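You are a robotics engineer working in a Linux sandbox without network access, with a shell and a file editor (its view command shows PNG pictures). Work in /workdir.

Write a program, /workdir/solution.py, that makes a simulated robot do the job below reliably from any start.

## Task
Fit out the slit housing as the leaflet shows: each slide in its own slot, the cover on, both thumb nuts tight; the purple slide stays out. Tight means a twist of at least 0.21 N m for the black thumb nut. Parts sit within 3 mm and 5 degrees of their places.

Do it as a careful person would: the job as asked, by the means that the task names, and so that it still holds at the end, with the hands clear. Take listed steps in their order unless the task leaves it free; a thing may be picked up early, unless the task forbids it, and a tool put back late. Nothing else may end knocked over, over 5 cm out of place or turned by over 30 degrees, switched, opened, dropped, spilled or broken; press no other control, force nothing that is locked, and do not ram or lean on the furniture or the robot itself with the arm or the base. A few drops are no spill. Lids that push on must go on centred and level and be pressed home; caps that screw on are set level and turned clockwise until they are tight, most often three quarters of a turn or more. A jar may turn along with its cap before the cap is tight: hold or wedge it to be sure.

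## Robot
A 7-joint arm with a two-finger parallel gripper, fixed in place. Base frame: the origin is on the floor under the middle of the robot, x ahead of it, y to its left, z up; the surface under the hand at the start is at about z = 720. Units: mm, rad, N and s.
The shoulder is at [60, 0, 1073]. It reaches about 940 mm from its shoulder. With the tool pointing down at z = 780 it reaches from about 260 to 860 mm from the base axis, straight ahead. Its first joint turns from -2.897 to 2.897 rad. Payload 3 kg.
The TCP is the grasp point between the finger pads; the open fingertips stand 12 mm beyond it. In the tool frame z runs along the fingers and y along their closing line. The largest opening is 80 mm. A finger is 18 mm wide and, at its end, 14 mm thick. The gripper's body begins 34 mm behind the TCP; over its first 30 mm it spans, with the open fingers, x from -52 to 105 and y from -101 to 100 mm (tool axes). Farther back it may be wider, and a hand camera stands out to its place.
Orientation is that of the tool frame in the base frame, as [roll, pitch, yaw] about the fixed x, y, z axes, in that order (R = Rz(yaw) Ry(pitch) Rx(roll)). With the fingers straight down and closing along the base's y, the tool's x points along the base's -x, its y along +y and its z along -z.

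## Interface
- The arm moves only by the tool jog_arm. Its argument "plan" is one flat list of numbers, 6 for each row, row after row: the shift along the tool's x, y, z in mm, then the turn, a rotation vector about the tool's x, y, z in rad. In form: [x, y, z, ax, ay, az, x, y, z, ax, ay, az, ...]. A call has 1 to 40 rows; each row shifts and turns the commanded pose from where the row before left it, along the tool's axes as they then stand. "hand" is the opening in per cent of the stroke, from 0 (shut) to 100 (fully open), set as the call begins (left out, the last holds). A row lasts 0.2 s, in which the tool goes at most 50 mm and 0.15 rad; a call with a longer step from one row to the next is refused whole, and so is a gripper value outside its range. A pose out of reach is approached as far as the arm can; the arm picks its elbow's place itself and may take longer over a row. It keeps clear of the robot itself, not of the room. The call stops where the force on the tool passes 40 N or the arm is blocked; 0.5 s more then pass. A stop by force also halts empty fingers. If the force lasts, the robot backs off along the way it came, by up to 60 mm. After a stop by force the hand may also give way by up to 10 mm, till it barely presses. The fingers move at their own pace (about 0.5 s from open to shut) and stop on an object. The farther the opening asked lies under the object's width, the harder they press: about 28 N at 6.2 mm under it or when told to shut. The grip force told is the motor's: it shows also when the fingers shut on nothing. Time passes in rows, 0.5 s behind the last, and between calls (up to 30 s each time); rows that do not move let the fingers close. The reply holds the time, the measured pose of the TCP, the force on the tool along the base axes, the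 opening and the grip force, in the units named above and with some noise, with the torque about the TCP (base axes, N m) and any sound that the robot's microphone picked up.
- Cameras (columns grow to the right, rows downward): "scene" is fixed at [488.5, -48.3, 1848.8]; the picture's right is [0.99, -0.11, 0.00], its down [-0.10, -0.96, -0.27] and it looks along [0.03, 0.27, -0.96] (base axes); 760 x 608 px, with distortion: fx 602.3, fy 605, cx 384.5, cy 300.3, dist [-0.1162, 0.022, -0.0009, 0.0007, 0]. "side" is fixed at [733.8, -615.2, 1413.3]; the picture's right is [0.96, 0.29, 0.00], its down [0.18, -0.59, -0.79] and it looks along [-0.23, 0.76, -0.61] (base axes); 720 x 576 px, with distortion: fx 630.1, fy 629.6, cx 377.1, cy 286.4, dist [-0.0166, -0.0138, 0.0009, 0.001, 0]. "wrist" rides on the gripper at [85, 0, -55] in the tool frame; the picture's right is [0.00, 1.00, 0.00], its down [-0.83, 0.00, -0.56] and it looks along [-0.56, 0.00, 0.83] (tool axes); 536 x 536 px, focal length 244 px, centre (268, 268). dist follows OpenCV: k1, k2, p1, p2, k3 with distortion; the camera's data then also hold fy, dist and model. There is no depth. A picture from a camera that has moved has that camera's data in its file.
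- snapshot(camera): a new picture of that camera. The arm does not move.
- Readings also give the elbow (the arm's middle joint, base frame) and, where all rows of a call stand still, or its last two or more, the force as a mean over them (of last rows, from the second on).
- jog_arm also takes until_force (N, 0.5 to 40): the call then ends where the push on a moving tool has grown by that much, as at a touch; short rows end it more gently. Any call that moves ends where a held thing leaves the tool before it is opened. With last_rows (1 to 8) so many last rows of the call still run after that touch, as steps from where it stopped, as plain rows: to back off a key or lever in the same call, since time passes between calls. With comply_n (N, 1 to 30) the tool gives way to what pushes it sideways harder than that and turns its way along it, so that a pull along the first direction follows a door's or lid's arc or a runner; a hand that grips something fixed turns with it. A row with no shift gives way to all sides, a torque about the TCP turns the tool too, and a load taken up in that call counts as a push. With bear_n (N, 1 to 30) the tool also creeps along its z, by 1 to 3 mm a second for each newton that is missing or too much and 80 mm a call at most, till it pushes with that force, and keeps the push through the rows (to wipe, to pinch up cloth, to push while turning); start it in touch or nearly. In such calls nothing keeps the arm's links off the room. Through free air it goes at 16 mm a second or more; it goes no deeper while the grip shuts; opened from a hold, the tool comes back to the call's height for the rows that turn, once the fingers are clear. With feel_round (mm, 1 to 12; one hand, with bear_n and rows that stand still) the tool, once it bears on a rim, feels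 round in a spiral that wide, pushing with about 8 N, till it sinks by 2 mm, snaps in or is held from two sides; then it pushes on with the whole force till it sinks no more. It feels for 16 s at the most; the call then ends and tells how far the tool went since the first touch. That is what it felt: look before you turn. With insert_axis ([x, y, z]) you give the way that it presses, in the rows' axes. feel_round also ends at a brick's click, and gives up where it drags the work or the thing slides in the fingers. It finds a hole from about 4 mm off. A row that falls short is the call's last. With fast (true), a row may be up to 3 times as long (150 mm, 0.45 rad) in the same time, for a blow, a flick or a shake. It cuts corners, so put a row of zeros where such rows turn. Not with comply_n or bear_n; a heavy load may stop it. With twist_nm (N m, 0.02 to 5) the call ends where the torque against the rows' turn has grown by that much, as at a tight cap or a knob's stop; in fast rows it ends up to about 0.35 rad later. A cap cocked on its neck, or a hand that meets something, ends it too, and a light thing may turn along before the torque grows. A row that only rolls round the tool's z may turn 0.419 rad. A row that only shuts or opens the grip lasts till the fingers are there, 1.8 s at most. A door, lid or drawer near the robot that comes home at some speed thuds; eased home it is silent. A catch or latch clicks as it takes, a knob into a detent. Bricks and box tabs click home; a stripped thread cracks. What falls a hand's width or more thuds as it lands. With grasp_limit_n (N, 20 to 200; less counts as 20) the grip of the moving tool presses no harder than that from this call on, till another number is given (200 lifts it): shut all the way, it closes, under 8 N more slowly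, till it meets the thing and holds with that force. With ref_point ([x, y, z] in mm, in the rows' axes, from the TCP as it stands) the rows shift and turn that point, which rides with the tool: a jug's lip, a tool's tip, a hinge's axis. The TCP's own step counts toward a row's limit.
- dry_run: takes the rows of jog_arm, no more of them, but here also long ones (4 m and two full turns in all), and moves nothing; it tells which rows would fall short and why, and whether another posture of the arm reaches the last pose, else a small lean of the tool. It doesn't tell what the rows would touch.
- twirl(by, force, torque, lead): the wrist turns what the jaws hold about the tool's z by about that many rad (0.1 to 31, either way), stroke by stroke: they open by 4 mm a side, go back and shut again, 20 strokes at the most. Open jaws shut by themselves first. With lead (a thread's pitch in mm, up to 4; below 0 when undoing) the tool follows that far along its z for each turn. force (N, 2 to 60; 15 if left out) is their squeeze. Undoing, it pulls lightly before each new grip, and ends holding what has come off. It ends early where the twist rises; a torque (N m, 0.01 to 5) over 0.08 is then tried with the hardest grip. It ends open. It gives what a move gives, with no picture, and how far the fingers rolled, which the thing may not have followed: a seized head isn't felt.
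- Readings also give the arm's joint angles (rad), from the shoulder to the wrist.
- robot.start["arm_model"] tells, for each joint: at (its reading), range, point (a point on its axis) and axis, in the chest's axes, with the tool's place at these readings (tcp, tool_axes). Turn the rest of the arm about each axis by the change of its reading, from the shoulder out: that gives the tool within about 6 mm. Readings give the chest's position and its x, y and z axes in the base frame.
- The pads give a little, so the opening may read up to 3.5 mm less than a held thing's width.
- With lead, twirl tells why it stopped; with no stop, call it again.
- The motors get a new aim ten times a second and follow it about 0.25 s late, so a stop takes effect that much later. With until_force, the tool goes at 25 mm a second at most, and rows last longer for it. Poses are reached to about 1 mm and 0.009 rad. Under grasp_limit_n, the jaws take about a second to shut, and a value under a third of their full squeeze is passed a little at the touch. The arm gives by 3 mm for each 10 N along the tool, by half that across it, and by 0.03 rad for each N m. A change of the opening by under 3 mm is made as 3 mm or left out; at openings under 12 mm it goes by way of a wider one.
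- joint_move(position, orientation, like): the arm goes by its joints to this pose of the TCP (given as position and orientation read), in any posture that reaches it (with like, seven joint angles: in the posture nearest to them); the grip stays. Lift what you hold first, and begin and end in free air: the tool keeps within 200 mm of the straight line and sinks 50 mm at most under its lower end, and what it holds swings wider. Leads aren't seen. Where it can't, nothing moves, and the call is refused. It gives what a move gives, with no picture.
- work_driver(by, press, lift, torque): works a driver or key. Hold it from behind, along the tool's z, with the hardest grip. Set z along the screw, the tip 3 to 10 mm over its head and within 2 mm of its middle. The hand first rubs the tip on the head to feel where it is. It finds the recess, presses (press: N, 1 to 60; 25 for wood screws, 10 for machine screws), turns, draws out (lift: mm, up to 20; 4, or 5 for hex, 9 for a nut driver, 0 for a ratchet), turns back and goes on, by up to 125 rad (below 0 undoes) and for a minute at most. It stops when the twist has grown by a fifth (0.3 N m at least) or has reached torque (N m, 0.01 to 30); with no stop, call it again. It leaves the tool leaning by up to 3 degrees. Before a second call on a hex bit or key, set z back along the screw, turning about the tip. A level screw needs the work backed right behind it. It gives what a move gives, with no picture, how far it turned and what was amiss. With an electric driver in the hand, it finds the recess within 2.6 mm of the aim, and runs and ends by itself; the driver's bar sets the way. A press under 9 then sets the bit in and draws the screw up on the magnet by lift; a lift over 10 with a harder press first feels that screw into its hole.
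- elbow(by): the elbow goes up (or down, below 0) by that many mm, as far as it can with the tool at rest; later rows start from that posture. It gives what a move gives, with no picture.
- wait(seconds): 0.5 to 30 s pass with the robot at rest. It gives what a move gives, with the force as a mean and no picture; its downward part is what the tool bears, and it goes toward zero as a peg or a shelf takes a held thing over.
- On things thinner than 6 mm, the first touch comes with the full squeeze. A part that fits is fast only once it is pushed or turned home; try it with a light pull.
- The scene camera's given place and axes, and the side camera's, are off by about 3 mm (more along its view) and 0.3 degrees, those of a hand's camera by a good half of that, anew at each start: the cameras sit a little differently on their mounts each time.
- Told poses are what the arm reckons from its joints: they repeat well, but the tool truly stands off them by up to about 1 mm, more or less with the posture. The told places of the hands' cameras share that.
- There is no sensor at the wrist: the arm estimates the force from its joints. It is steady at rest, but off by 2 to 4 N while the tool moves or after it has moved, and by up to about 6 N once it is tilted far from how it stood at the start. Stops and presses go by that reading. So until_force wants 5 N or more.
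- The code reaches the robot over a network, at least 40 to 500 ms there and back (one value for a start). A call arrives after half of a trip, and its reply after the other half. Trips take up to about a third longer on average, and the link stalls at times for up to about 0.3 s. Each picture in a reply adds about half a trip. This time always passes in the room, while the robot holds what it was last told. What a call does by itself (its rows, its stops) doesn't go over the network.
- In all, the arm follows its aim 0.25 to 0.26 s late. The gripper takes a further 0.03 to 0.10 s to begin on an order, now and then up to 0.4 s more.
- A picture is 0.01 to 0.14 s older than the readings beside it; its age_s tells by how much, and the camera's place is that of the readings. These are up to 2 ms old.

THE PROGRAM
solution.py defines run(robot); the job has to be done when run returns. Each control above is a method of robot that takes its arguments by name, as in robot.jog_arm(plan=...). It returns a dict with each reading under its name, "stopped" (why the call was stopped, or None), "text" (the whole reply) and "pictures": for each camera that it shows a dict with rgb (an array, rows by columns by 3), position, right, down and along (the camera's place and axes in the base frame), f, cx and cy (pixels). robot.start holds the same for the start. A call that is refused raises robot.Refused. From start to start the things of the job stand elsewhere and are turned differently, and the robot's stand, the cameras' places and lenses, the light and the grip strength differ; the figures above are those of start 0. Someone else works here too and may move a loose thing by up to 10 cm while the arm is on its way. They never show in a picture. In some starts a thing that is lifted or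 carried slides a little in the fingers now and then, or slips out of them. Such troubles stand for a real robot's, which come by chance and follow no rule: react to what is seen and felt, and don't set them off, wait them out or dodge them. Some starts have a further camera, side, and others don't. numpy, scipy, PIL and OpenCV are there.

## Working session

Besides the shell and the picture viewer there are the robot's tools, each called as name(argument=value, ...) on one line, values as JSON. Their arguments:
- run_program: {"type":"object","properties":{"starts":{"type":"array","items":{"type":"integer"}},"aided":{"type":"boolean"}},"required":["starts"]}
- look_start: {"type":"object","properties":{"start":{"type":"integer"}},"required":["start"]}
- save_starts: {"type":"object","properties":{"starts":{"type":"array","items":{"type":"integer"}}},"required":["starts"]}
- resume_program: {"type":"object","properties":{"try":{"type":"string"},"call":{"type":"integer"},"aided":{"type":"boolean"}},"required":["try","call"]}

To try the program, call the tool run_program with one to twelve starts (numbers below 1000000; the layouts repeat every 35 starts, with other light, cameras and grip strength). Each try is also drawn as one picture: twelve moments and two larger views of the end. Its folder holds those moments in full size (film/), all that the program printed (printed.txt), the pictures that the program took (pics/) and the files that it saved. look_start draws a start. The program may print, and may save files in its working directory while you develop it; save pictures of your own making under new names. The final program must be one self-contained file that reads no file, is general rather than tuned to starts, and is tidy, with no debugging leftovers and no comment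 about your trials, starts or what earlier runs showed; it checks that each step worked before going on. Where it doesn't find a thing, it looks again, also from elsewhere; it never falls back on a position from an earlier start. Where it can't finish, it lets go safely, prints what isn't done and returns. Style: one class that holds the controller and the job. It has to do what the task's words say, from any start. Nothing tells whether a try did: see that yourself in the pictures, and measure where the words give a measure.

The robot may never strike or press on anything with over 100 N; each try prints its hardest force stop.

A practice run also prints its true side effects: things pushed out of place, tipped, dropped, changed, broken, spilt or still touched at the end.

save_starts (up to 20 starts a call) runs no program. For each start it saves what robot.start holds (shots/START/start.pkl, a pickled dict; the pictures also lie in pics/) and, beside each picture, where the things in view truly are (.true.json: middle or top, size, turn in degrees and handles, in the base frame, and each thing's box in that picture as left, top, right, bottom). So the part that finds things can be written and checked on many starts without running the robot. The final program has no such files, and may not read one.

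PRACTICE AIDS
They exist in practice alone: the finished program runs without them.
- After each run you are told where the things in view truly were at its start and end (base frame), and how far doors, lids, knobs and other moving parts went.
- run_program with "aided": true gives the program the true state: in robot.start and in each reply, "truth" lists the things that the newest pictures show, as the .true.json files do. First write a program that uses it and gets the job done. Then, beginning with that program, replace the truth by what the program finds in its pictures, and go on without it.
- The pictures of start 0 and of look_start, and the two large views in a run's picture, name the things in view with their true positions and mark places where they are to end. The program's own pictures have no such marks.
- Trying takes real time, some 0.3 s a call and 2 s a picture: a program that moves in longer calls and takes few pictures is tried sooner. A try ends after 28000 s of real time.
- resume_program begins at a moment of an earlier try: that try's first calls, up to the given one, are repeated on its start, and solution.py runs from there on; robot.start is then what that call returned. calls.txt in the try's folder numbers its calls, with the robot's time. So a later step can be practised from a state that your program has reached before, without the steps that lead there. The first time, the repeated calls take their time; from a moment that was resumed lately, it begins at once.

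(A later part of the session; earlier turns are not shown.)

```bash
cd /workdir && cat src/00_head.py src/10_models.py src/20_arm.py
```

```text
"""Fit out the slit housing as its leaflet shows.

The hand's camera surveys the bench, and models of the things are fitted to the
edges in its pictures.  Grips and paths are planned against these models.  Units
are mm, rad and N; a pose is a 4 x 4 matrix in the robot's base frame.
"""
import itertools
from collections import Counter
from types import SimpleNamespace

import cv2
import numpy as np
from scipy.spatial import KDTree
from scipy.spatial.transform import Rotation

X, Y, Z = np.eye(3)
DEG = np.pi / 180
BATCH = 3000  # points worked on at a time, to spare memory


def shift(x=0.0, y=0.0, z=0.0):
    pose = np.eye(4)
    pose[:3, 3] = x, y, z
    return pose


def turn(vector):
    pose = np.eye(4)
    pose[:3, :3] = cv2.Rodrigues(np.asarray(vector, float))[0]
    return pose


def flat(x, y, z, yaw):
    return shift(x, y, z) @ turn(yaw * Z)


def spread(xs=(0,), ys=(0,), zs=(0,), yaws=(0,)):
    """Level poses for all combinations of these places and turns."""
    x, y, z, yaw = np.array(list(itertools.product(xs, ys, zs, yaws)), float).T
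    poses = np.tile(np.eye(4), (len(x), 1, 1))
    poses[:, :3, :3], poses[:, :3, 3] = Rotation.from_rotvec(yaw[:, None] * Z).as_matrix(), np.c_[x, y, z]
    return poses


def steps(reach, step):
    return np.arange(-round(reach / step), round(reach / step) + 1) * step


def invert(pose):
    return np.linalg.inv(pose)


def raised(pose, height):
    return shift(0, 0, height) @ pose


def place(pose, points):
    return np.asarray(points, float) @ pose[:3, :3].T + pose[:3, 3]


def yaw_of(pose):
    return np.arctan2(pose[1, 0], pose[0, 0])


def lean_of(tool):
    """The angle between the fingers and straight down."""
    return np.arccos(np.clip(-tool[2, 2], -1, 1))


def end_on(in_hand):
    """Whether the hand's camera looks along a held part's z, so that its end hides the rest."""
    return abs(in_hand[:3, 2] @ CAMERA) > 0.96 * norm(CAMERA)


def rotvec(matrix):
    return Rotation.from_matrix(np.array(matrix[..., :3, :3])).as_rotvec()


def norm(vectors):
    return np.linalg.norm(vectors, axis=-1)


def apart(a, b):
    """Distance and angle between two poses."""
    return norm(a[:3, 3] - b[:3, 3]), norm(rotvec(invert(a) @ b))


def blend(a, b, share):
    pose = a @ turn(share * rotvec(invert(a) @ b))
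    pose[:3, 3] = a[:3, 3] + share * (b[:3, 3] - a[:3, 3])
    return pose


def box(x0, x1, y0, y1, z0, z1, pose=np.eye(4)):
    """A box is the pose of its middle, with its half sizes in the last row."""
    solid = pose @ shift((x0 + x1) / 2, (y0 + y1) / 2, (z0 + z1) / 2)
    solid[3, :3] = abs(x1 - x0) / 2, abs(y1 - y0) / 2, abs(z1 - z0) / 2
    return solid


def carry(pose, boxes):
    """The boxes as they stand when their frame has this pose (or these poses)."""
    boxes = np.array(boxes, float).reshape(-1, 4, 4)
    bare = boxes.copy()
    bare[:, 3, :3] = 0
    moved = np.asarray(pose)[..., None, :, :] @ bare
    moved[..., 3, :3] = boxes[:, 3, :3]
    return moved


def point_gaps(points, boxes):
    """Distance from each point to each box."""
    if len(points) > BATCH:
        return np.concatenate([point_gaps(half, boxes) for half in np.array_split(points, 2)])
    local = np.einsum("...kj,kji->...ki", points[..., None, :] - boxes[:, :3, 3], boxes[:, :3, :3])
    return norm(np.maximum(abs(local) - boxes[:, 3, :3], 0))


def box_gaps(movers, fixed, offsets=((0, 0, 0),), far=25.0):
    """Least gap, up to `far`, between the fixed boxes and each set of movers (n, m, 4, 4) at each offset."""
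    offsets = np.array(offsets, float)
    gaps = np.full((len(movers), len(offsets)), far)
    reach = norm(movers[..., 3, :3])[..., None] + norm(offsets - offsets.mean(0)).max() + far
    n, m, k = np.nonzero(point_gaps(movers[..., :3, 3] + offsets.mean(0), fixed) < reach)
    a, b = movers[n, m], fixed[k]
    own, other = a[:, :3, :3].transpose(0, 2, 1), b[:, :3, :3].transpose(0, 2, 1)
    axes = np.concatenate([own, other, np.cross(own[:, :, None], other[:, None]).reshape(-1, 9, 3)], 1)
    length = norm(axes)[..., None]
    axes = axes / np.maximum(length, 1e-3)
    radius = abs(axes @ a[:, :3, :3]) @ a[:, 3, :3, None] + abs(axes @ b[:, :3, :3]) @ b[:, 3, :3, None]
    gap = abs(axes @ (b[:, :3, 3:] - a[:, :3, 3:] - offsets.T)) - np.where(length > 1e-3, radius, np.inf)
    np.minimum.at(gaps, n, gap.max(1))
    return gaps


def hidden(eye, points, boxes):
    """Whether a box lies between the eye and each point."""
    if not len(boxes) or not len(points):
        return np.zeros(len(points), bool)
    if len(points) > BATCH:
        return np.concatenate([hidden(eye, half, boxes) for half in np.array_split(points, 2)])
    start = np.einsum("kj,kji->ki", eye - boxes[:, :3, 3], boxes[:, :3, :3])
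    ray = np.einsum("nj,kji->nki", points - eye, boxes[:, :3, :3])
    ray[abs(ray) < 1e-9] = 1e-9
    half = boxes[:, 3, :3] - 0.15
    one, two = (-half - start) / ray, (half - start) / ray
    enter, leave = np.minimum(one, two).max(-1), np.maximum(one, two).min(-1)
    return ((enter < leave) & (enter < 1) & (enter > 0)).any(1)


def edge(a, b, one, two=None, dark=(0, 0, 0), step=3.0, radius=0.0):
    """Points on an edge: place, direction, the normals of its faces, its dark side if known, and its rounding."""
    a, b = np.array(a, float), np.array(b, float)
    count = max(2, round(norm(b - a) / step))
    along = (b - a) / norm(b - a)
    ends = max(0.08, radius / norm(b - a))
    return [[a + (b - a) * (ends + (1 - 2 * ends) * (i + 0.5) / count), along, one, one if two is None else two, dark,
             [radius] * 3] for i in range(count)]


def box_edges(solid, step=3.0, keep=lambda point: True, radius=0.0):
    axes, half, points = solid[:3, :3].T, solid[3, :3], []
    for i, s, t in itertools.product(range(3), (-1, 1), (-1, 1)):
        j, k = (i + 1) % 3, (i + 2) % 3
        middle = solid[:3, 3] + s * half[j] * axes[j] + t * half[k] * axes[k]
        if keep(middle):
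            points += edge(middle - half[i] * axes[i], middle + half[i] * axes[i], s * axes[j], t * axes[k],
                           step=step, radius=radius)
    return points


def opening_edges(x, half_x, half_y, z, chamfer=(0.0, 0.0), step=5.0, end_step=None):
    """The dark outline of a rectangular hole in a level face; the chamfer is (width, depth)."""
    points = []
    walls = (X, half_x, Y, half_y, end_step or step), (Y, half_y, X, half_x, step)
    for (axis, half, along, length, pitch), side in itertools.product(walls, (1, -1)):
        out = side * axis
        low = x * X + half * out + (z - chamfer[1]) * Z
        slope = chamfer[0] * Z - chamfer[1] * out if chamfer[0] else Z
        points += edge(low - length * along, low + length * along, slope, dark=-out, step=pitch)
        if chamfer[0]:
            rim = low + chamfer[0] * out + chamfer[1] * Z
            points += edge(rim - length * along, rim + length * along, -slope, dark=-out, step=pitch)
    return points


def ring(count):
    return [np.cos(a) * X + np.sin(a) * Y for a in np.arange(count) * 2 * np.pi / count]


def hole_edges(x, radius, z):
    return [[x * X + radius * out + z * Z, np.cross(Z, out), Z, Z, -out, 0 * Z] for out in ring(12)]


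def on_both_faces(points, middle):
    """The edges of a top face and their like on the underside, for a plate whose middle has this pose."""
    return [[place(middle, point * flip), *np.array(rest[:-1]) * flip @ middle[:3, :3].T, rest[-1]]
            for flip in np.array([(1, 1, 1), (1, 1, -1)]) for point, *rest in points]


def drum_edges(radius, z0, z1, ends):
    """The edges that can outline a dark upright cylinder."""
    points = []
    for out in ring(24):
        side = np.cross(Z, out)
        points += edge(radius * out + z0 * Z, radius * out + z1 * Z, out + 0.13 * side, out - 0.13 * side, -out)
        points += [[radius * out + z * Z, side, up * Z, out, -out - up * Z, 0 * Z]
                   for z, up in ((z0, -1), (z1, 1))[:ends]]
    return points


def drum(radius, z0, z1, x=0.0):
    return [box(-radius, radius, -0.42 * radius, 0.42 * radius, z0, z1, flat(x, 0, 0, a * DEG))
            for a in range(0, 180, 45)]


def corners(boxes):
    signs = np.array(list(itertools.product((-1, 1), repeat=3)))
    return np.concatenate([place(solid, signs * solid[3, :3]) for solid in boxes])


def farthest_move(boxes, before, after):
    """How far any corner of the boxes goes between two poses."""
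    return norm(place(after, corners(boxes)) - place(before, corners(boxes))).max()


def grain_of(rgb):
    """The edges of a picture, with their directions as doubled angles."""
    level = 0.35 + 0.65 * rgb.mean(2, keepdims=True)
    slopes = [cv2.Sobel(rgb, -1, *order, scale=0.125) / level for order in ((1, 0), (0, 1))]
    dx, dy = [2 * slope - slope.mean(2, keepdims=True) for slope in slopes]
    power = (dx * dx + dy * dy).mean(2, keepdims=True)
    grain = np.dstack([(dx * dx - dy * dy).mean(2), 2 * (dx * dy).mean(2)]) / (power + 0.04 ** 2)
    return cv2.GaussianBlur(grain, (0, 0), 0.7)


def likeness(rgb, colour):
    """From 0 to 1, how much these colours, with the bench as 1, 1, 1, are like the named one."""
    *shares, spread_, dim, bright = COLOURS[colour]
    level = rgb.max(-1)
    off = norm(rgb / (rgb.sum(-1, keepdims=True) + 1e-6) - np.float32(shares)) / spread_
    return np.exp(-off ** 4) * np.clip((level - dim) / 0.2 + 1, 0, 1) * np.clip((bright - level) / 0.12 + 1, 0, 1)


def altered(record, **changes):
    return SimpleNamespace(**{**vars(record), **changes})


def model(shape, edges=(), screens=(), **more):
    """Boxes to keep clear of, edges to look for, and the boxes that can hide these edges."""
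    return SimpleNamespace(shape=shape, edges=np.array(edges, float), screens=list(screens),
                           **{"outline": False, **more})



# The hand, in the tool frame, without its fingers.
HAND = [box(-23, 23, -103, 103, -62, -34), box(-32, 32, -103, 103, -112, -62),
        box(-52, -25, -16, 16, -88, -45), box(-45, 45, -104, 104, -165, -112),
        box(-14, 14, -14, 14, -14, 14, shift(92.5, 0, -68.5) @ turn(-34 * DEG * Y)),
        box(-30, 30, -7, 7, -6, 6, shift(56, 0, -86) @ turn(-24 * DEG * Y))]
ROBOT = box(-90, 140, -85, 85, 0, 1150)  # its foot and shoulder
STAND = np.array([box(-205, 165, -130, 215, 700, 742), box(-190, -140, 145, 195, 740, 1300)])  # its plate and post
TIP = 12.0  # the fingertips stand this far beyond the TCP
PAD = np.array([(x, 0, z) for x in range(-8, 9, 2) for z in range(-9, 12, 2)], float)
DOWN = turn(np.pi * Y)  # fingers down, closing along y, camera on the -x side
CAMERA = np.array([85.0, 0.0, -55.0])
CAMERA_TILT = 34.2 * DEG

# The things.  Slides and cassettes have z from the foot to the tab; the others stand on z = 0.
BENCH_Z = 720.0
TOP = 50.0  # of the housing
SLOTS = (-48.0, -24.0, 0.0, 24.0, 48.0)
POCKETS = (-81.5, 81.5)
STUDS = (-127.5, 127.5)
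STUD_TOP = TOP + 20.0
LENGTH, SHOULDER = 59.0, 34.0  # of a slide or cassette, and where its tab begins
TAB = box(-6, 6, -8, 8, SHOULDER + 1, LENGTH)
PLATE = box(-1.5, 1.5, -20, 20, 0, SHOULDER)
CASE = box(-11, 11, -20, 20, 0, SHOULDER)
BODY = box(-145, 145, -30, 30, 0, TOP)
WOOD = box(-100, 100, -35, 35, 0, 32)
LID = box(-145, 145, -27, 27, 0, 6)
UNDER_LID = box(-145, 145, -40, 40, -24, -7)  # fingers that reach down here would hold it too high over the housing
REST_TOP = 14.0
REST = [box(-99, 99, -8, 8, 0, 4)] + [box(x - 6, x + 6, -41, 41, 0, REST_TOP) for x in (-105, 105)]
BOARD = shift(0, 0, 5.8) @ turn(60 * DEG * X)  # the leaflet's face, from the middle of its lower edge
PRINT = [(-210, 0, 210, 0), (-210, 0, -210, 200), (210, 0, 210, 200), (-202, 8.5, 202, 8.5), (-202, 96.5, 202, 96.5),
         (50, 9, 50, 96), (-103, 9, -103, 96), (56, 25.5, 193, 25.5), (56, 66.5, 193, 66.5), (56, 26, 56, 66)]
PLAN_VIEW = np.array([124.0, 46.0, 0.0])  # the middle of the leaflet's picture from above
LYING = turn(np.pi / 2 * Y)
KNOB = box(-7, 7, -13.3, 13.3, 12, 26)

# Places at which to try a part that meets a rim, across and along the jaws' closing line.
ALONG = 2.4 * np.array([(0, 0), (1, 0), (-1, 0), (2, 0), (-2, 0), (3, 0), (-3, 0), (0, 0.8), (0, -0.8),
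                        (0.5, 0), (-0.5, 0), (4, 0), (-4, 0)])
AROUND = 1.6 * np.array([(0, 0), (1, 0), (-1, 0), (0, 1), (0, -1), (2, 0), (-2, 0), (1, 1), (-1, -1), (1, -1), (-1, 1)])
BESIDE = 2.2 * np.array([(0, 0), (0, 1), (0, -1), (1, 0), (-1, 0), (2.5, 0), (-2.5, 0)])

# Besides its shape and edges, a part has
#   coloured, dabs: the middle of its coloured piece, and how far from it the colour is sampled
#   rests: the ways it rests on the bench
#   spins: the turns about z that leave it alike
#   entry, caught, fall: the heights over its seat at which it first can touch, is surely caught, and may slide home
#   lean: how far the tool may lean at the seat
#   nudges: the places to try there
#   lane: the y in the housing's frame from which on it is safe to carry
#   handles: each a box, the axis to close along and a cost
MODELS = {
    "slide": model(
        [PLATE, TAB], box_edges(PLATE, 4, lambda p: p[0] != 0) + box_edges(TAB, 3, radius=1.15), [PLATE, TAB],
        coloured=(0, 0, 46.5), dabs=(3, 4, 8), rests=[shift(0, 0, 1.5) @ turn(82.6 * DEG * Y)], spins=[0],
        entry=34, caught=28, fall=21, lean=56, nudges=ALONG, lane=-70,
        handles=[(TAB, 1, 0), (TAB, 0, 0.3), (PLATE, 1, 0.5), (TAB, 2, 0.7),
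                 (box(-1.5, 1.5, -8, 8, 0, LENGTH), 2, 0.7)]),
    "cassette": model(
        [CASE, TAB], box_edges(CASE, 4) + box_edges(TAB, 3, radius=1.15)
        + on_both_faces(opening_edges(0, 8.5, 13.3, 11, step=4), shift(0, 0, 16) @ LYING), [CASE, TAB],
        coloured=(0, 0, 17), dabs=(8, 16, 13),
        rests=[np.eye(4), shift(0, 0, 11) @ LYING, shift(0, 0, 20) @ LYING @ turn(np.pi / 2 * Z)],
        spins=[0], entry=34, caught=22, fall=14, lean=56, nudges=ALONG, lane=14,
        handles=[(TAB, 0, 0), (TAB, 1, 0), (CASE, 1, 0.8), (box(-6, 6, -8, 8, 0, LENGTH), 2, 1.0)]),
    "nut": model(
        drum(13.5, 11, 26) + drum(9, 0, 11), drum_edges(13.2, 11, 26, 2) + drum_edges(8.5, 0, 9, 1),
        drum(11.9, 11.5, 25.5) + drum(7.6, 0.5, 12), outline=True,
        coloured=(0, 0, 15), dabs=(3, 4, 8),
        rests=[np.eye(4), shift(0, 0, 13.5) @ LYING, shift(0, 0, 26) @ turn(np.pi * Y)],
        spins=range(0, 180, 15), entry=13, caught=12, fall=0, lean=50, nudges=BESIDE, lane=14,
        handles=[(KNOB, 1, 0), (box(-6, 6, -6, 6, 0, 26), 2, 1.5)]),
    "cover": model(
        [LID], box_edges(LID, 8, lambda p: p[2] != 3)
        + on_both_faces(opening_edges(0, 91, 10, 3, step=8, end_step=2.5)
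                        + [p for x in STUDS for p in hole_edges(x, 4.7, 3)], shift(0, 0, 3)),
        coloured=(0, 0, 3), rests=[np.eye(4)], spins=[0], entry=25, caught=13, fall=9, lean=50, nudges=AROUND, lane=0,
        handles=[(box(x - 9, x + 9, -27, 27, 0, 6), 1, abs(x) / 50) for x in (0, -30, 30, -60, 60)]
        + [(box(x - 9, x + 9, y - 8, y + 8, 0, 6), 2, 1.5 + abs(x) / 50) for x in (0, -45, 45) for y in (-19, 19)]),
< truncated lines 336-392 >
..., 0), (-50, 10, 290, 0), (100, 10, 290, 0),
          (330, 10, 300, 1), (190, 10, 300, 1), (50, 10, 290, 1), (-100, 10, 290, 1)]
SECOND_SURVEY = [(-230, -70, 260, 1), (-400, 10, 260, 1), (-450, 170, 260, 0), (-340, 190, 280, 0), (-260, 70, 280, 0),
                 (-110, -60, 250, 0), (20, 40, 280, 0), (150, -60, 250, 0), (290, -50, 260, 1), (410, 70, 260, 1)]


class SlitHousingJob:
    """The robot's controller and the job."""

    def __init__(self, robot):
        self.robot = robot
        self.things = {}
        self.held = None  # the name of the part in the hand
        self.in_hand = self.as_taken = np.eye(4)  # its pose in the tool frame, as last seen and as last known to be
        self.held_width = 0.0
        self.pinch = np.zeros(3)  # the middle of the pads' touch on it
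        self.release = 80.0  # the opening that frees it
        self.slant = 0.0  # at which it was taken
        self.views = []
        self.places = {}  # where each part belongs, in the housing's frame, in the leaflet's order
        self.postures = {}
        self.bench = None
        self.grey = None
        self.mount = np.eye(4)  # the true camera frame in the told one
        self.done = []
        self.last_seen = {}
        self.searches = Counter()
        self.failed_grips = []
        self.barred = []  # postures that the robot has refused
        self.note(robot.start)
        self.aim = self.pose
        model = robot.start["arm_model"]
        axes, origin = np.array(robot.start["chest axes"]), np.array(robot.start["chest position"])
        self.rest = np.array(model["at"])
        self.low, self.high = np.array(model["range"]).T
        self.pivots = np.array(model["point"]) @ axes + origin
        self.axes = np.array(model["axis"]) @ axes
        self.axes /= norm(self.axes)[:, None]
        self.tool = shift(*(np.array(model["tcp"]) @ axes + origin)) @ turn(
            rotvec((np.array(model["tool_axes"]) @ axes).T))

    # ------------------------------------------------------------ kinematics

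    def forward(self, joints):
        """Tool poses, joint pivots and joint axes for rows of joint angles."""
        count = len(joints)
        rot, origin = np.tile(np.eye(3), (count, 1, 1)), np.zeros((count, 3))
        pivots, axes = np.zeros((count, 7, 3)), np.zeros((count, 7, 3))
        for i, (pivot, axis) in enumerate(zip(self.pivots, self.axes)):
            pivots[:, i], axes[:, i] = rot @ pivot + origin, rot @ axis
            angle = (joints[:, i] - self.rest[i])[:, None, None]
            cross = np.cross(np.eye(3), axis)
            rot = rot @ (np.eye(3) + np.sin(angle) * cross + (1 - np.cos(angle)) * cross @ cross)
            origin = pivots[:, i] - rot @ pivot
        poses = np.tile(np.eye(4), (count, 1, 1))
        poses[:, :3, :3], poses[:, :3, 3] = rot, origin
        return poses @ self.tool, pivots, axes

    def solve(self, goals, joints, rounds=45, ease=0.25, facing=True):
        """Joint angles for the goal poses, or for their places alone, from these seeds; also which were reached."""
        joints = np.array(joints, float)
        goals = np.broadcast_to(goals, (len(joints), 4, 4))
        middle, span = (self.high + self.low) / 2, (self.high - self.low) / 2
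        for left in range(rounds, -1, -1):
            poses, pivots, axes = self.forward(joints)
            error = np.hstack([(goals[:, :3, 3] - poses[:, :3, 3]) / 300,
                               facing * rotvec(goals[:, :3, :3] @ poses[:, :3, :3].transpose(0, 2, 1))])
            if not left:
                return joints, norm(error) < 0.003
            columns = np.concatenate([np.cross(axes, poses[:, None, :3, 3] - pivots) / 300, facing * axes], 2)
            rows = columns.transpose(0, 2, 1)
            drift = -ease * (left > 8) * ((joints - middle) / span) ** 5
            drift[:, 2] -= 0.2 * ease * (left > 8) * joints[:, 2]
            wanted = error[..., None] - rows @ drift[..., None]
            step = drift + (columns @ np.linalg.solve(rows @ columns + 1e-3 * np.eye(6), wanted))[..., 0]
            step /= np.maximum(1, abs(step).max(1, keepdims=True) / 0.4)
            joints = np.clip(joints + step, self.low + 0.04, self.high - 0.04)

    def in_reach(self, poses):
        """Whether the stretched arm would be long enough for these poses of the tool."""
        wrist, shoulder = place(invert(self.tool), self.pivots[5]), self.pivots[1] - poses[:, :3, 3]
        local = np.einsum("ni,nij->nj", shoulder, poses[:, :3, :3])
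        span = norm(self.pivots[3] - self.pivots[1]) + norm(self.pivots[5] - self.pivots[3])
        return np.hypot(norm(local[:, :2]) - norm(wrist[:2]), local[:, 2] - wrist[2]) < span + 5

    def strain(self, joints):
        """How awkward a posture is: near its joints' ends, stretched, or with the elbow out."""
        room = np.minimum(joints - self.low, self.high - joints)
        return ((np.maximum(0, 0.45 - room) ** 2).sum(-1) * 12 + 0.3 * joints[..., 2] ** 2
                + 0.08 * joints[..., 4] ** 2 + 6 * np.maximum(0, 0.9 - joints[..., 3]) ** 2)

    def posture(self, poses, leave_out=(), seed=None):
        """The best posture at the first pose from which the arm passes through the others."""
        offset = poses[0][:3, 3] - self.pivots[0]
        bearing = np.arctan2(offset[1], offset[0])
        seeds = [[bearing + swing, 0.4, -swing, 2.0, roll, 0.7, spin] for swing, roll, spin in
                 itertools.product((-0.6, 0, 0.6), (-1.2, 0, 1.2), (-2.6, -0.8, 1.0))]
        first, good = self.solve(poses[0], seeds if seed is None else [seed])
        first = joints = first[good]
        cost = np.zeros(len(first))
        for pose in poses:
            if not len(first):
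                return None, np.inf
            after, good = self.solve(pose, joints, 14, 0.1)
            good &= (abs(after - joints).max(1) < 1.2) & (self.link_gaps(after, leave_out) > 5)
            first, joints, cost = first[good], after[good], np.maximum(cost, self.strain(after))[good]
        if not len(first):
            return None, np.inf
        best = np.argmin(cost + 0.02 * abs(first - self.joints).sum(1))
        return first[best], cost[best]

    # ------------------------------------------------------------ clearance

    @staticmethod
    def fingers(opening):
        inner = opening / 2
        return [part for s in (-1, 1) for part in (
            box(-9, 9, s * inner, s * (inner + 14), -12, TIP),
            box(-10, 10, s * (inner + 2), s * (inner + 21), -22, -12),
            box(-11, 11, s * (inner + 4), s * (inner + 27), -36, -22))]

    def obstacles(self, leave_out=()):
        return np.concatenate([STAND] + [carry(thing.pose, thing.shape) for name, thing in self.things.items()
                                         if name not in leave_out and name != self.held])

    def load(self):
        """The boxes of the held part, in the tool frame."""
        if self.held is None:
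            return []
        return list(carry(self.in_hand, self.things[self.held].shape))

    def gaps(self, poses, boxes, leave_out=()):
        """Least gap between the things and these boxes of the tool, at each pose."""
        return box_gaps(carry(np.array(poses), boxes), self.obstacles(leave_out))[:, 0]

    def link_gaps(self, joints, leave_out=()):
        """Least gap between the things and the arm's links, taken as balls; refused postures count as touching."""
        poses, pivots, axes = self.forward(joints)
        shoulder, upper, elbow, wrist = pivots[:, 1], pivots[:, 2], pivots[:, 3], pivots[:, 5]
        centres, radii = zip(
            (poses[:, :3, 3] - 215 * poses[:, :3, 2], 58),
            *[(wrist + s * axes[:, 5], 62) for s in (-45, 0, 45)],
            *[(wrist + 80 * axes[:, 5] - s * axes[:, 4], 56) for s in (0, 50)],
            *[(elbow + s * (wrist - elbow), 95 + 6 * s) for s in (0, 0.25, 0.5, 0.75)],
            *[(shoulder + s * (upper - shoulder), 80) for s in (0.5, 0.75, 1)])
        gaps = (point_gaps(np.stack(centres, 1), self.obstacles(leave_out)).min(2) - radii).min(1, initial=100)
        for barred in self.barred:
            gaps = np.minimum(gaps, 150 * (abs(joints - barred).max(1) - 0.15))
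        return gaps

    # ------------------------------------------------------------ motion

    def note(self, reply):
        self.reply = reply
        self.pose = shift(*reply["position"])
        self.pose[:3, :3] = Rotation.from_euler("xyz", reply["orientation"]).as_matrix()
        self.joints = np.array(reply["joint angles"])
        self.width = reply["width"]
        if reply["stopped"] or "out of reach" in reply["text"]:
            self.aim = self.pose
        if self.held and self.width < self.held_width - 4:
            name = self.let_go()
            raise RuntimeError(f"the {name} slipped out of the fingers")

    def let_go(self):
        """Book the held part as lying where the hand has it, until a look tells better."""
        name, self.held = self.held, None
        self.things[name].pose = self.pose @ self.in_hand
        self.things[name].sure = self.things[name].seen_close = False
        return name

    def put_down(self):
        """Open the fingers round the held part; gives its name."""
        name = self.let_go()
        self.set_opening(self.release)
        return name

    def rows(self, goal, pace):
        distance, angle = apart(self.aim, goal)
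        count = int(np.clip(np.ceil(max(distance / pace, angle / min(0.12, pace / 100))), 1, 40))
        stations = [blend(self.aim, goal, i / count) for i in range(count + 1)]
        moves = [invert(a) @ b for a, b in zip(stations, stations[1:])]
        return [float(v) for step in moves for v in (*step[:3, 3], *rotvec(step))]

    def line(self, goal, pace=20.0, **options):
        """Move the tool along a straight line; tells why it stopped, if it did."""
        plan = self.rows(goal, pace)
        self.aim = goal
        self.note(self.robot.jog_arm(plan=plan, **options))
        return self.reply["stopped"]

    def feel(self, goal, pace=2.0, force=7.0):
        """Move gently toward the goal until something is met; tells how much of the way is left."""
        return apart(self.pose, goal)[0] if self.line(goal, pace, until_force=force) else 0.0

    def trim(self, goal, pace=5.0):
        """Move gently to the goal and take out what the arm falls short of it; tells whether the way was free."""
        aim = goal
        for _ in range(4):
            if self.feel(aim, pace, 9.0):
                return False
            distance, angle = apart(self.pose, goal)
            if distance < 0.35 and angle < 0.004:
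                break
            aim = goal @ invert(self.pose) @ self.aim
        return True

    def rise(self):
        """Come straight up until the hand and its load are over what stands on the bench."""
        lowest = place(self.pose, corners(self.fingers(self.width) + self.load()))[:, 2].min() - self.bench[2, 3]
        over_housing = point_gaps(self.pose[:3, 3], carry(self.bench, [BODY]))[0] < 60
        height = min(LIFT, LIFT + 20 * over_housing - lowest)
        if height > 8 and self.feel(raised(self.aim, height), 6.0, 18.0) > 15:
            if self.held:
                self.put_down()
            raise RuntimeError("the hand was caught on its way up")

    def set_opening(self, opening, **options):
        self.note(self.robot.jog_arm(plan=[0.0] * 18, hand=float(np.clip(opening / 0.8, 0, 100)), **options))

    def hop(self, pose, joints):
        try:
            reply = self.robot.joint_move(
                position=[float(v) for v in pose[:3, 3]], like=[float(v) for v in joints],
                orientation=[float(v) for v in Rotation.from_matrix(pose[:3, :3]).as_euler("xyz")])
        except self.robot.Refused:
            self.barred.append(joints)
            self.postures = {}
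            raise
        self.aim = pose
        self.note(reply)
        return self.reply["stopped"]

    def detours(self, goal, joints):
        """Rows of postures that may lead to the goal: first the straight and low ones, at last some at random."""
        count = int(max(2, np.ceil(abs(joints - self.joints).max() / 0.55), np.ceil(apart(self.pose, goal)[0] / 170)))
        shares = np.linspace(0, 1, count + 1)[:, None]
        direct = self.joints + shares * (joints - self.joints)
        sides = (0, 0), (0, -90), (0, 90), (-90, 0), (90, 0)
        ways = sorted(itertools.product((0, 25, 50, 90, 150, 240), (0, 60, 130), (0, -1, 1), sides),
                      key=lambda way: way[0] + way[1] * (4 if self.held else 1) + 20 * abs(way[2]) + 80 * any(way[3]))
        for up, back, lag, side in ways:  # with a lag, the tool moves mostly before it turns, or mostly after
            poses, progress = self.forward(direct)[0], np.clip((1 + abs(lag)) * shares - max(0, lag), 0, 1)
            swerve = up * Z - back * self.bench[:3, 1] + np.outer(np.linspace(*side, count + 1), self.bench[:3, 0])
            poses[:, :3, 3] = self.pose[:3, 3] + progress * (goal - self.pose)[:3, 3] + swerve
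            stations = self.solve(poses, direct, 8, facing=False)[0]
            yield stations[1:-1]
            if up or any(side):
                yield stations
        random = np.random.default_rng(len(self.failed_grips))
        for size in np.linspace(0.1, 0.8, 80):
            swerve = size * (random.normal(0, 0.6, 7) - (0, 0.6, 0, 0.4, 0, 0, 0))
            yield np.clip(direct + (0.3 + 0.7 * np.sin(np.pi * shares)) * swerve, self.low + 0.05, self.high - 0.05)

    def route(self, goal, joints):
        """Stations of a free way to the goal pose in the given posture."""
        solids = HAND + self.fingers(self.width) + self.load()
        fixed = np.concatenate([self.obstacles(), carry(self.bench, [CLUTTER]), [ROBOT]])
        for stations in self.detours(goal, joints):
            way = np.vstack([self.joints, stations, joints])
            if abs(np.diff(way, axis=0)).max() > 1.1:
                continue
            fine = np.vstack([np.linspace(a, b, 12) for a, b in zip(way, way[1:])])
            gaps = np.minimum(box_gaps(carry(self.forward(fine)[0], solids), fixed)[:, 0], self.link_gaps(fine))
            ends = np.minimum(gaps[0] - 2 + np.arange(len(gaps)), gaps[-1] - 2 + np.arange(len(gaps))[::-1])
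            if (gaps > np.minimum(15, ends)).all():
                return list(zip([*self.forward(stations)[0], goal], way[1:]))
        return None

    def travel(self, goal, joints=None):
        """Go through free air to the goal pose."""
        if joints is None:
            joints = self.posture([goal])[0]
        stations = None if joints is None else self.route(goal, joints)
        if stations is None:
            raise RuntimeError("there is no free way for the arm")
        for pose, station in stations:
            if self.hop(pose, station):
                raise RuntimeError("a move was stopped: " + self.reply["stopped"])
```

```bash
cd /workdir && cat src/40_plan.py
```

```text
    # ------------------------------------------------------------ planning

    def grips(self, name, pose, slants=((0, 0),)):
        """The ways to turn the hand to a part that has this pose, the likeliest first.

        At a slant (a skew about the upright and a roll, in degrees) the jaws pinch its corners or square it up.
        """
        kind, found = self.things[name].kind, []
        part, pitches = MODELS[kind], np.arange(0, 360, 5 if len(slants) == 1 else 10) * DEG
        turns = np.array([turn(pitch * Y) @ turn(flip * Z) for pitch in pitches for flip in (0, np.pi)])
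        for spin, (handle, axis, cost), (skew, roll) in itertools.product(
            part.spins, part.handles, np.array(slants) * DEG):
            order = [(axis + 2) % 3, axis, (axis + 1) % 3]
            face = shift(*handle[:3, 3])
            face[:3, :3] = handle[:3, order]
            square = pose @ turn(spin * DEG * Z)
            centre, along = shift(*(square @ face)[:3, 3]), np.cross((square @ face)[:3, 1], Z)
            if norm(along) < 0.5:
                continue
            at = centre @ turn(skew * Z) @ turn(roll * along / norm(along)) @ invert(centre) @ square
            tools = face @ turns
            for tool in tools[self.in_reach(at @ tools) & ((at @ tools)[:, 2, 2] < -np.cos(56 * DEG))]:
                lean = lean_of(at @ tool)
                poor_sight = (max(0, 55 - abs(place(tool, CAMERA)[2])) / 40 if kind == "cover"
                              else 0.9 * end_on(invert(tool)))
                guess = cost + 0.25 * lean + 0.3 * lean ** 2 + poor_sight + 2 * abs(skew) + 3 * abs(roll)
                found.append(SimpleNamespace(
                    lying=square, at=at, face=face, half=handle[3, order], tool=tool, cost=None,
                    slant=abs(skew) + abs(roll), guess=guess + self.failures(at @ tool)))
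        return sorted(found, key=lambda grip: grip.guess)

    def failures(self, tool):
        """A cost that grows with each time that the hand was at about this pose in vain."""
        return 0.4 * sum(np.less(apart(tool, other), (30, 0.4)).all() for other in self.failed_grips) ** 2

    def settle(self, name, grip, leave_out=()):
        """Find where the pads sit best on the handle, how wide to open, the arm's posture, and what the grip costs."""
        grip.cost = np.inf
        thing, tool = self.things[name], grip.at @ grip.tool
        closing = tool[:3, 1]
        along = np.cross(closing, Z) / norm(np.cross(closing, Z))
        offsets = np.array([a * along + b * np.cross(along, closing)
                            for a in steps(12, 2) for b in np.arange(-8, 24, 0.75)])
        pads = (PAD @ tool[:3, :3].T + offsets[:, None]) @ (grip.at @ grip.face)[:3, :3]
        touch = np.clip((grip.half - abs(pads)) / 2 + 0.5, 0, 1)[..., ::2].prod(-1)
        enough = 4 * touch.sum(1) > 30
        offsets, touch, area = offsets[enough], touch[enough], 4 * touch[enough].sum(1)
        solids = self.obstacles([name, *leave_out])
        own = carry(grip.at, thing.shape + ([UNDER_LID] if thing.kind == "cover" and grip.half[1] > 20 else []))
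        body = box_gaps(carry([tool], HAND), np.concatenate([solids, own]), offsets)[0]
        if body.max() < 2:
            return
        options, shallow = [], (touch @ PAD[:, 2] / touch.sum(1)).clip(0) * (thing.kind in ("cover", "nut"))
        shut = box_gaps(carry([tool], self.fingers(2 * grip.half[1] + 3)), np.concatenate([solids, own]), offsets)[0]
        lying = carry(grip.lying, thing.shape)
        grazing = bool(grip.slant) * sum(box_gaps(carry([raised(tool, 4)], [pad]), lying, offsets)[0] > 0
                                         for pad in self.fingers(2 * grip.half[1] - 4)[::3])
        for play, extra in ((7, 0), (4.5, 0.15), (2.5, 0.5)):
            opening = 2 * (grip.half[1] + play + 9 * grip.slant)
            tips, itself = [box_gaps(carry([tool], self.fingers(opening)), boxes, offsets)[0]
                            for boxes in (solids, lying)]
            cost = (extra + 40 / area + 0.02 * shallow + 1.5 * grazing + 0.01 * abs(offsets @ along)
                    + 0.5 * np.exp(0.7 - tips) + 0.8 * np.exp((2 - body) / 3))
            cost[(np.min([tips, shut, itself], 0) < 0.7) | (body < 2) | (opening > 79)] = np.inf
            options.append((cost.min(), opening, cost.argmin()))
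        cost, grip.opening, best = min(options)
        if cost == np.inf:
            return
        tool, grip.pinch = shift(*offsets[best]) @ tool, np.average(PAD, 0, touch[best])
        rises = np.arange(3, LIFT, 4)[:, None] * Z
        loose = self.obstacles([name, "housing", "block", "leaflet", *leave_out])
        if (box_gaps(carry([tool], HAND + self.fingers(grip.opening)), solids, rises).min() < 0.7
                or box_gaps(carry([grip.lying], thing.shape), loose, rises[1:]).min() < -2.5):
            return
        grip.tool = invert(grip.at) @ tool
        grip.joints, strain = self.posture([raised(tool, LIFT), raised(tool, LIFT / 2), tool], [name])
        grip.cost = grip.guess + cost + strain

    def way_up(self):
        """Poses by which to lift the held part, drawing it in from the bench's edge as low as there is room."""
        x, y, _ = place(invert(self.bench), self.pose[:3, 3])
        wanted = self.bench[:3, :2] @ (np.clip(x, -400, 420) - x,
                                       max(0.1, MODELS[self.things[self.held].kind].lane - y))
        ins, ups = np.arange(0, norm(wanted), 8)[:, None] * wanted / norm(wanted), np.arange(12, LIFT + 40, 10)
        offsets = ins[:, None] + ups[:, None] * Z
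        solids = carry([self.pose], HAND + self.fingers(self.width) + self.load())
        solids = np.concatenate([solids, carry([raised(self.pose, -SAG)], self.load())], 1)
        gaps = box_gaps(solids, self.obstacles(["bench"]), offsets.reshape(-1, 3)).reshape(len(ins), -1)
        way, last, level = [], self.aim, 0
        for offset, column in zip(ins[1:], gaps[1:]):
            pose, height = shift(*offset) @ self.aim, max(level, ups[column < 7].max(initial=2) + 10)
            ends = [raised(pose, height), raised(pose, max(height, LIFT))]
            if height > ups[-1] or self.posture(ends, seed=self.joints)[0] is None:
                break
            if height > level:
                way += [raised(last, level)] * bool(level) + [raised(last, height)]
            last, level = pose, height
        return way + [raised(last, level)] * bool(level) + [raised(last, LIFT)] * bool(level < LIFT)

    def placing(self, name, in_hand, opening, target, seat, lenient=False):
        """How the hand can leave a part at the target: the height at which it lets go, the posture and the cost."""
        part, tool = MODELS[self.things[name].kind], target @ invert(in_hand)
        if lean_of(tool) > ((part.lean if seat else 56) + 10 * lenient) * DEG:
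            return None
        if not seat and self.gaps([target], part.shape, [name, "bench"])[0] < 6:
            return None
        heights, solids = np.arange(0, LIFT, 1.0), self.obstacles([name])
        body, tips = [box_gaps(carry([tool], boxes), solids, heights[:, None] * Z)[0]
                      for boxes in (HAND, self.fingers(opening))]
        for margin in (5, 2.5, 0):
            height = heights[(body < margin) | (tips < 0.5 + seat)].max(initial=-1) + 1
            if height <= (part.fall if seat else 2) + 4 * lenient:
                break
        else:
            return None
        key = tuple(np.round(raised(tool, height)[:3] * (30, 30, 30, 0.3)).flat)
        if key not in self.postures:
            self.postures[key] = self.posture(
                [raised(tool, LIFT), raised(tool, LIFT / 2), raised(tool, height)], [name])
        joints, strain = self.postures[key]
        if joints is None:
            return None
        return SimpleNamespace(target=target, height=height, joints=joints,
                               cost=strain + 0.015 * height + 0.2 * lean_of(tool) + 0.2 * (5 - margin))

    def best_placing(self, name, in_hand, opening, targets, seat, lenient=False):
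        found = [self.placing(name, in_hand, opening, target, seat, lenient) for target in targets]
        return min(filter(None, found), key=lambda placing: placing.cost, default=None)

    def plan(self, name, grips, targets=None, seat=True, leave_out=(), enough=6, most=np.inf):
        """The best of the grips with which the part can be taken and, if there are targets, be left at one."""
        limit = (MODELS[self.things[name].kind].lean if seat else 56) * DEG
        best, count = None, 0
        for grip in grips:
            if count >= enough or grip.guess + 0.4 > most:
                break
            if targets is not None and min(lean_of(target @ grip.tool) for target in targets) > limit:
                continue
            if grip.cost is None:
                self.settle(name, grip, leave_out)
            cost = grip.cost
            if cost < np.inf and targets is not None:
                placing = self.best_placing(name, invert(grip.tool), grip.opening, targets, seat)
                cost += placing.cost if placing else np.inf
            count += cost < np.inf
            if cost < most:
                best, most = grip, cost
        return best, most if best else np.inf

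    def pushing(self, name, way, length):
        """The best set of the shut fingers behind a part, to push it this far in this direction."""
        thing, fingers, solids = self.things[name], self.fingers(0), self.obstacles([name])
        own, outline = carry(thing.pose, thing.shape), place(thing.pose, corners(thing.shape))
        runs, best = np.arange(-np.ptp(outline @ way) / 2 - 44, length + 20, 4)[:, None] * way, None
        leans = [0 * Z] + [angle * DEG * axis for angle in (12, 22, 34, 46) for axis in ring(16)]
        for lean, yaw in itertools.product(leans, range(0, 360, 15)):
            tool = (flat(*outline.mean(0), 0) @ turn(lean) @ turn((yaw_of(self.bench) + yaw * DEG) * Z)
                    @ DOWN @ shift(0, 0, -TIP))
            tool = raised(tool, self.bench[2, 3] - place(tool, corners(fingers))[:, 2].min())
            if not self.in_reach(tool[None])[0] or box_gaps(carry([tool], HAND), solids, [-20 * way]).min() < -20:
                continue
            for side, height in itertools.product((0, 9, -9, 18, -18), (1.2, 5, 12)):
                guess, offsets = norm(lean) + (height + abs(side)) / 30, runs + side * np.cross(way, Z) + height * Z
                if best and best.cost < guess + 0.4:
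                    continue
                tips, body = [box_gaps(carry([tool], boxes), own, offsets)[0] for boxes in (fingers, HAND)]
                first, touch = (tips < 4).argmax() - 1, (tips < 0).argmax()
                path, start = offsets[first:touch + int(length / 4)], shift(*offsets[first]) @ tool
                if first < 0 or tips.min() > -2 or body[touch] < 2:
                    continue
                path = np.vstack([path[0] + np.arange(4, LIFT, 8)[:, None] * Z, path[-1] + 30 * Z, path])
                tips, body = [box_gaps(carry([tool], boxes), solids, path).min() for boxes in (fingers, HAND)]
                if tips > 1 and body > 4:
                    joints, strain = self.posture([raised(start, LIFT), start, shift(*path[-1]) @ tool], [name])
                    cost = guess + strain + 2 / body + self.failures(start)
                    if cost < (best.cost if best else np.inf):
                        best = SimpleNamespace(at=start, tool=np.eye(4), opening=0, joints=joints, cost=cost, way=way,
                                               length=(path[-1] - offsets[first]) @ way)
        return best

    def push_for(self, name, most):
        """A push that brings a part to where it is easier to take, if both together cost no more than this."""
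        thing, found = self.things[name], []
        solids, own = self.obstacles([name, "bench"]), carry([thing.pose], thing.shape)
        x, y, _ = place(invert(self.bench), self.middle(name))
        for direction in ring(12):
            way = self.bench[:3, :3] @ direction
            for length in (40, 80, 140, 200):
                gaps = box_gaps(own, solids, np.arange(0, length + 8, 4)[:, None] * way)[0]
                if (gaps.min() < min(2, gaps[0] - 1.5) or y + length * direction[1] < min(y - 1, -40)
                        or abs(x + length * direction[0]) > max(abs(x) + 1, 420)):
                    break
                grips = self.grips(name, shift(*length * way) @ thing.pose)
                found.append((length / 200 + self.plan(name, grips, enough=2, most=min(most, 3))[1], way, length))
                if found[-1][0] < 1.3:
                    break
        best = None
        for onward, way, length in sorted(found, key=lambda item: item[0])[:8]:
            push = onward + 0.3 < most and self.pushing(name, way, length)
            if push and onward + push.cost < most:
                best, most = push, onward + push.cost
        return best

    def seats(self, name):
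        """The poses in which a part is in its place."""
        count = 8 if self.things[name].kind == "nut" else 2
        return [self.things["housing"].pose @ flat(*self.places[name], 2 * np.pi * i / count) for i in range(count)]

    def bare(self, points):
        """Whether the survey saw plain bench at these points."""
        seen = np.zeros(points.shape[:-1], bool)
        for view in self.views:
            pixels = self.project(view, points)
            colour = self.sample(view.rgb, pixels)
            seen |= (self.inside(view, pixels) & (abs(colour - 1).max(-1) < 0.17) & (np.ptp(colour, axis=-1) < 0.08)
                     & ~hidden(self.eye(view)[:3, 3], points.reshape(-1, 3), view.hand).reshape(seen.shape))
        return seen

    def exposure(self, points):
        """A cost of places from which a dropped part could go over the bench's edge."""
        x, y, _ = place(invert(self.bench), points).T
        return 8 * sum(np.exp(-room / 50) for room in (x - BENCH_AREA[0], BENCH_AREA[1] - x, y - BENCH_AREA[2]))

    def free_spots(self, name):
        """Open places on the bench within easy reach, the best first."""
        points = self.grid(BENCH_AREA, 15, [0]).reshape(-1, 3)
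        room = point_gaps(points + 8 * Z, self.obstacles([name, "bench"])).min(1)
        inner, outer = [points[:, None] + radius * np.array(ring(8)) for radius in (36, 80)]
        known = point_gaps(outer, self.obstacles(["bench"])).min(-1) < 15
        reach = norm(points[:, :2] - self.pivots[0, :2])
        brink = (1 + MODELS[self.things[name].kind].outline) * self.exposure(points)
        cost = (brink + abs(reach - 540) / 150 + 60 / np.clip(room, 1, 120)
                + norm(points - self.things[name].pose[:3, 3]) / 600
                + 0.7 * (~self.bare(outer) & ~known).sum(1) + 100 * ((room < 48) | ~self.bare(inner).all(1)))
        spots = []
        while len(spots) < 10 and cost.min() < 100:
            spots.append(points[cost.argmin()])
            cost[norm(points - spots[-1]) < 55] = np.inf
        return spots

    def layovers(self, name):
        """Sets of like poses in which a part could be laid down to be taken anew."""
        part = MODELS[self.things[name].kind]
        spots = self.free_spots(name)
        for rest, spot in itertools.product(part.rests[:2], spots):
            spins = np.arange(0, 360, 30 if part.outline else 180) * DEG
            for yaw in [0] if part.outline and rest[2, 2] > 0.9 else np.arange(0, 180 if rest[2, 2] > 0.9 else 360, 30):
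                pose = flat(*spot, yaw_of(self.bench) + yaw * DEG) @ shift(*-place(rest, 25 * Z)[:2]) @ rest
                yield [pose @ turn(spin * Z) for spin in spins]

    def layover(self, name, can_reach):
        """The best layover that `can_reach` prices, and from which the part can go on to its seat."""
        found, spare = [], None
        choices = ((*can_reach(targets), targets) for targets in self.layovers(name))
        for choice, cost, targets in itertools.islice((item for item in choices if item[0] is not None), 40):
            if spare is None and abs(targets[0][2, 2] - self.things[name].pose[2, 2]) > 0.5:
                spare = choice, targets
            grip, onward = self.plan(name, self.grips(name, targets[0]), self.seats(name), enough=2)
            if grip is not None:
                onward += self.exposure(place(targets[0], 30 * Z))
                found.append((cost + onward, choice, targets))
                if onward < 2.2 or len(found) == 8:
                    break
        return min(found, key=lambda item: item[0])[1:] if found else spare
```

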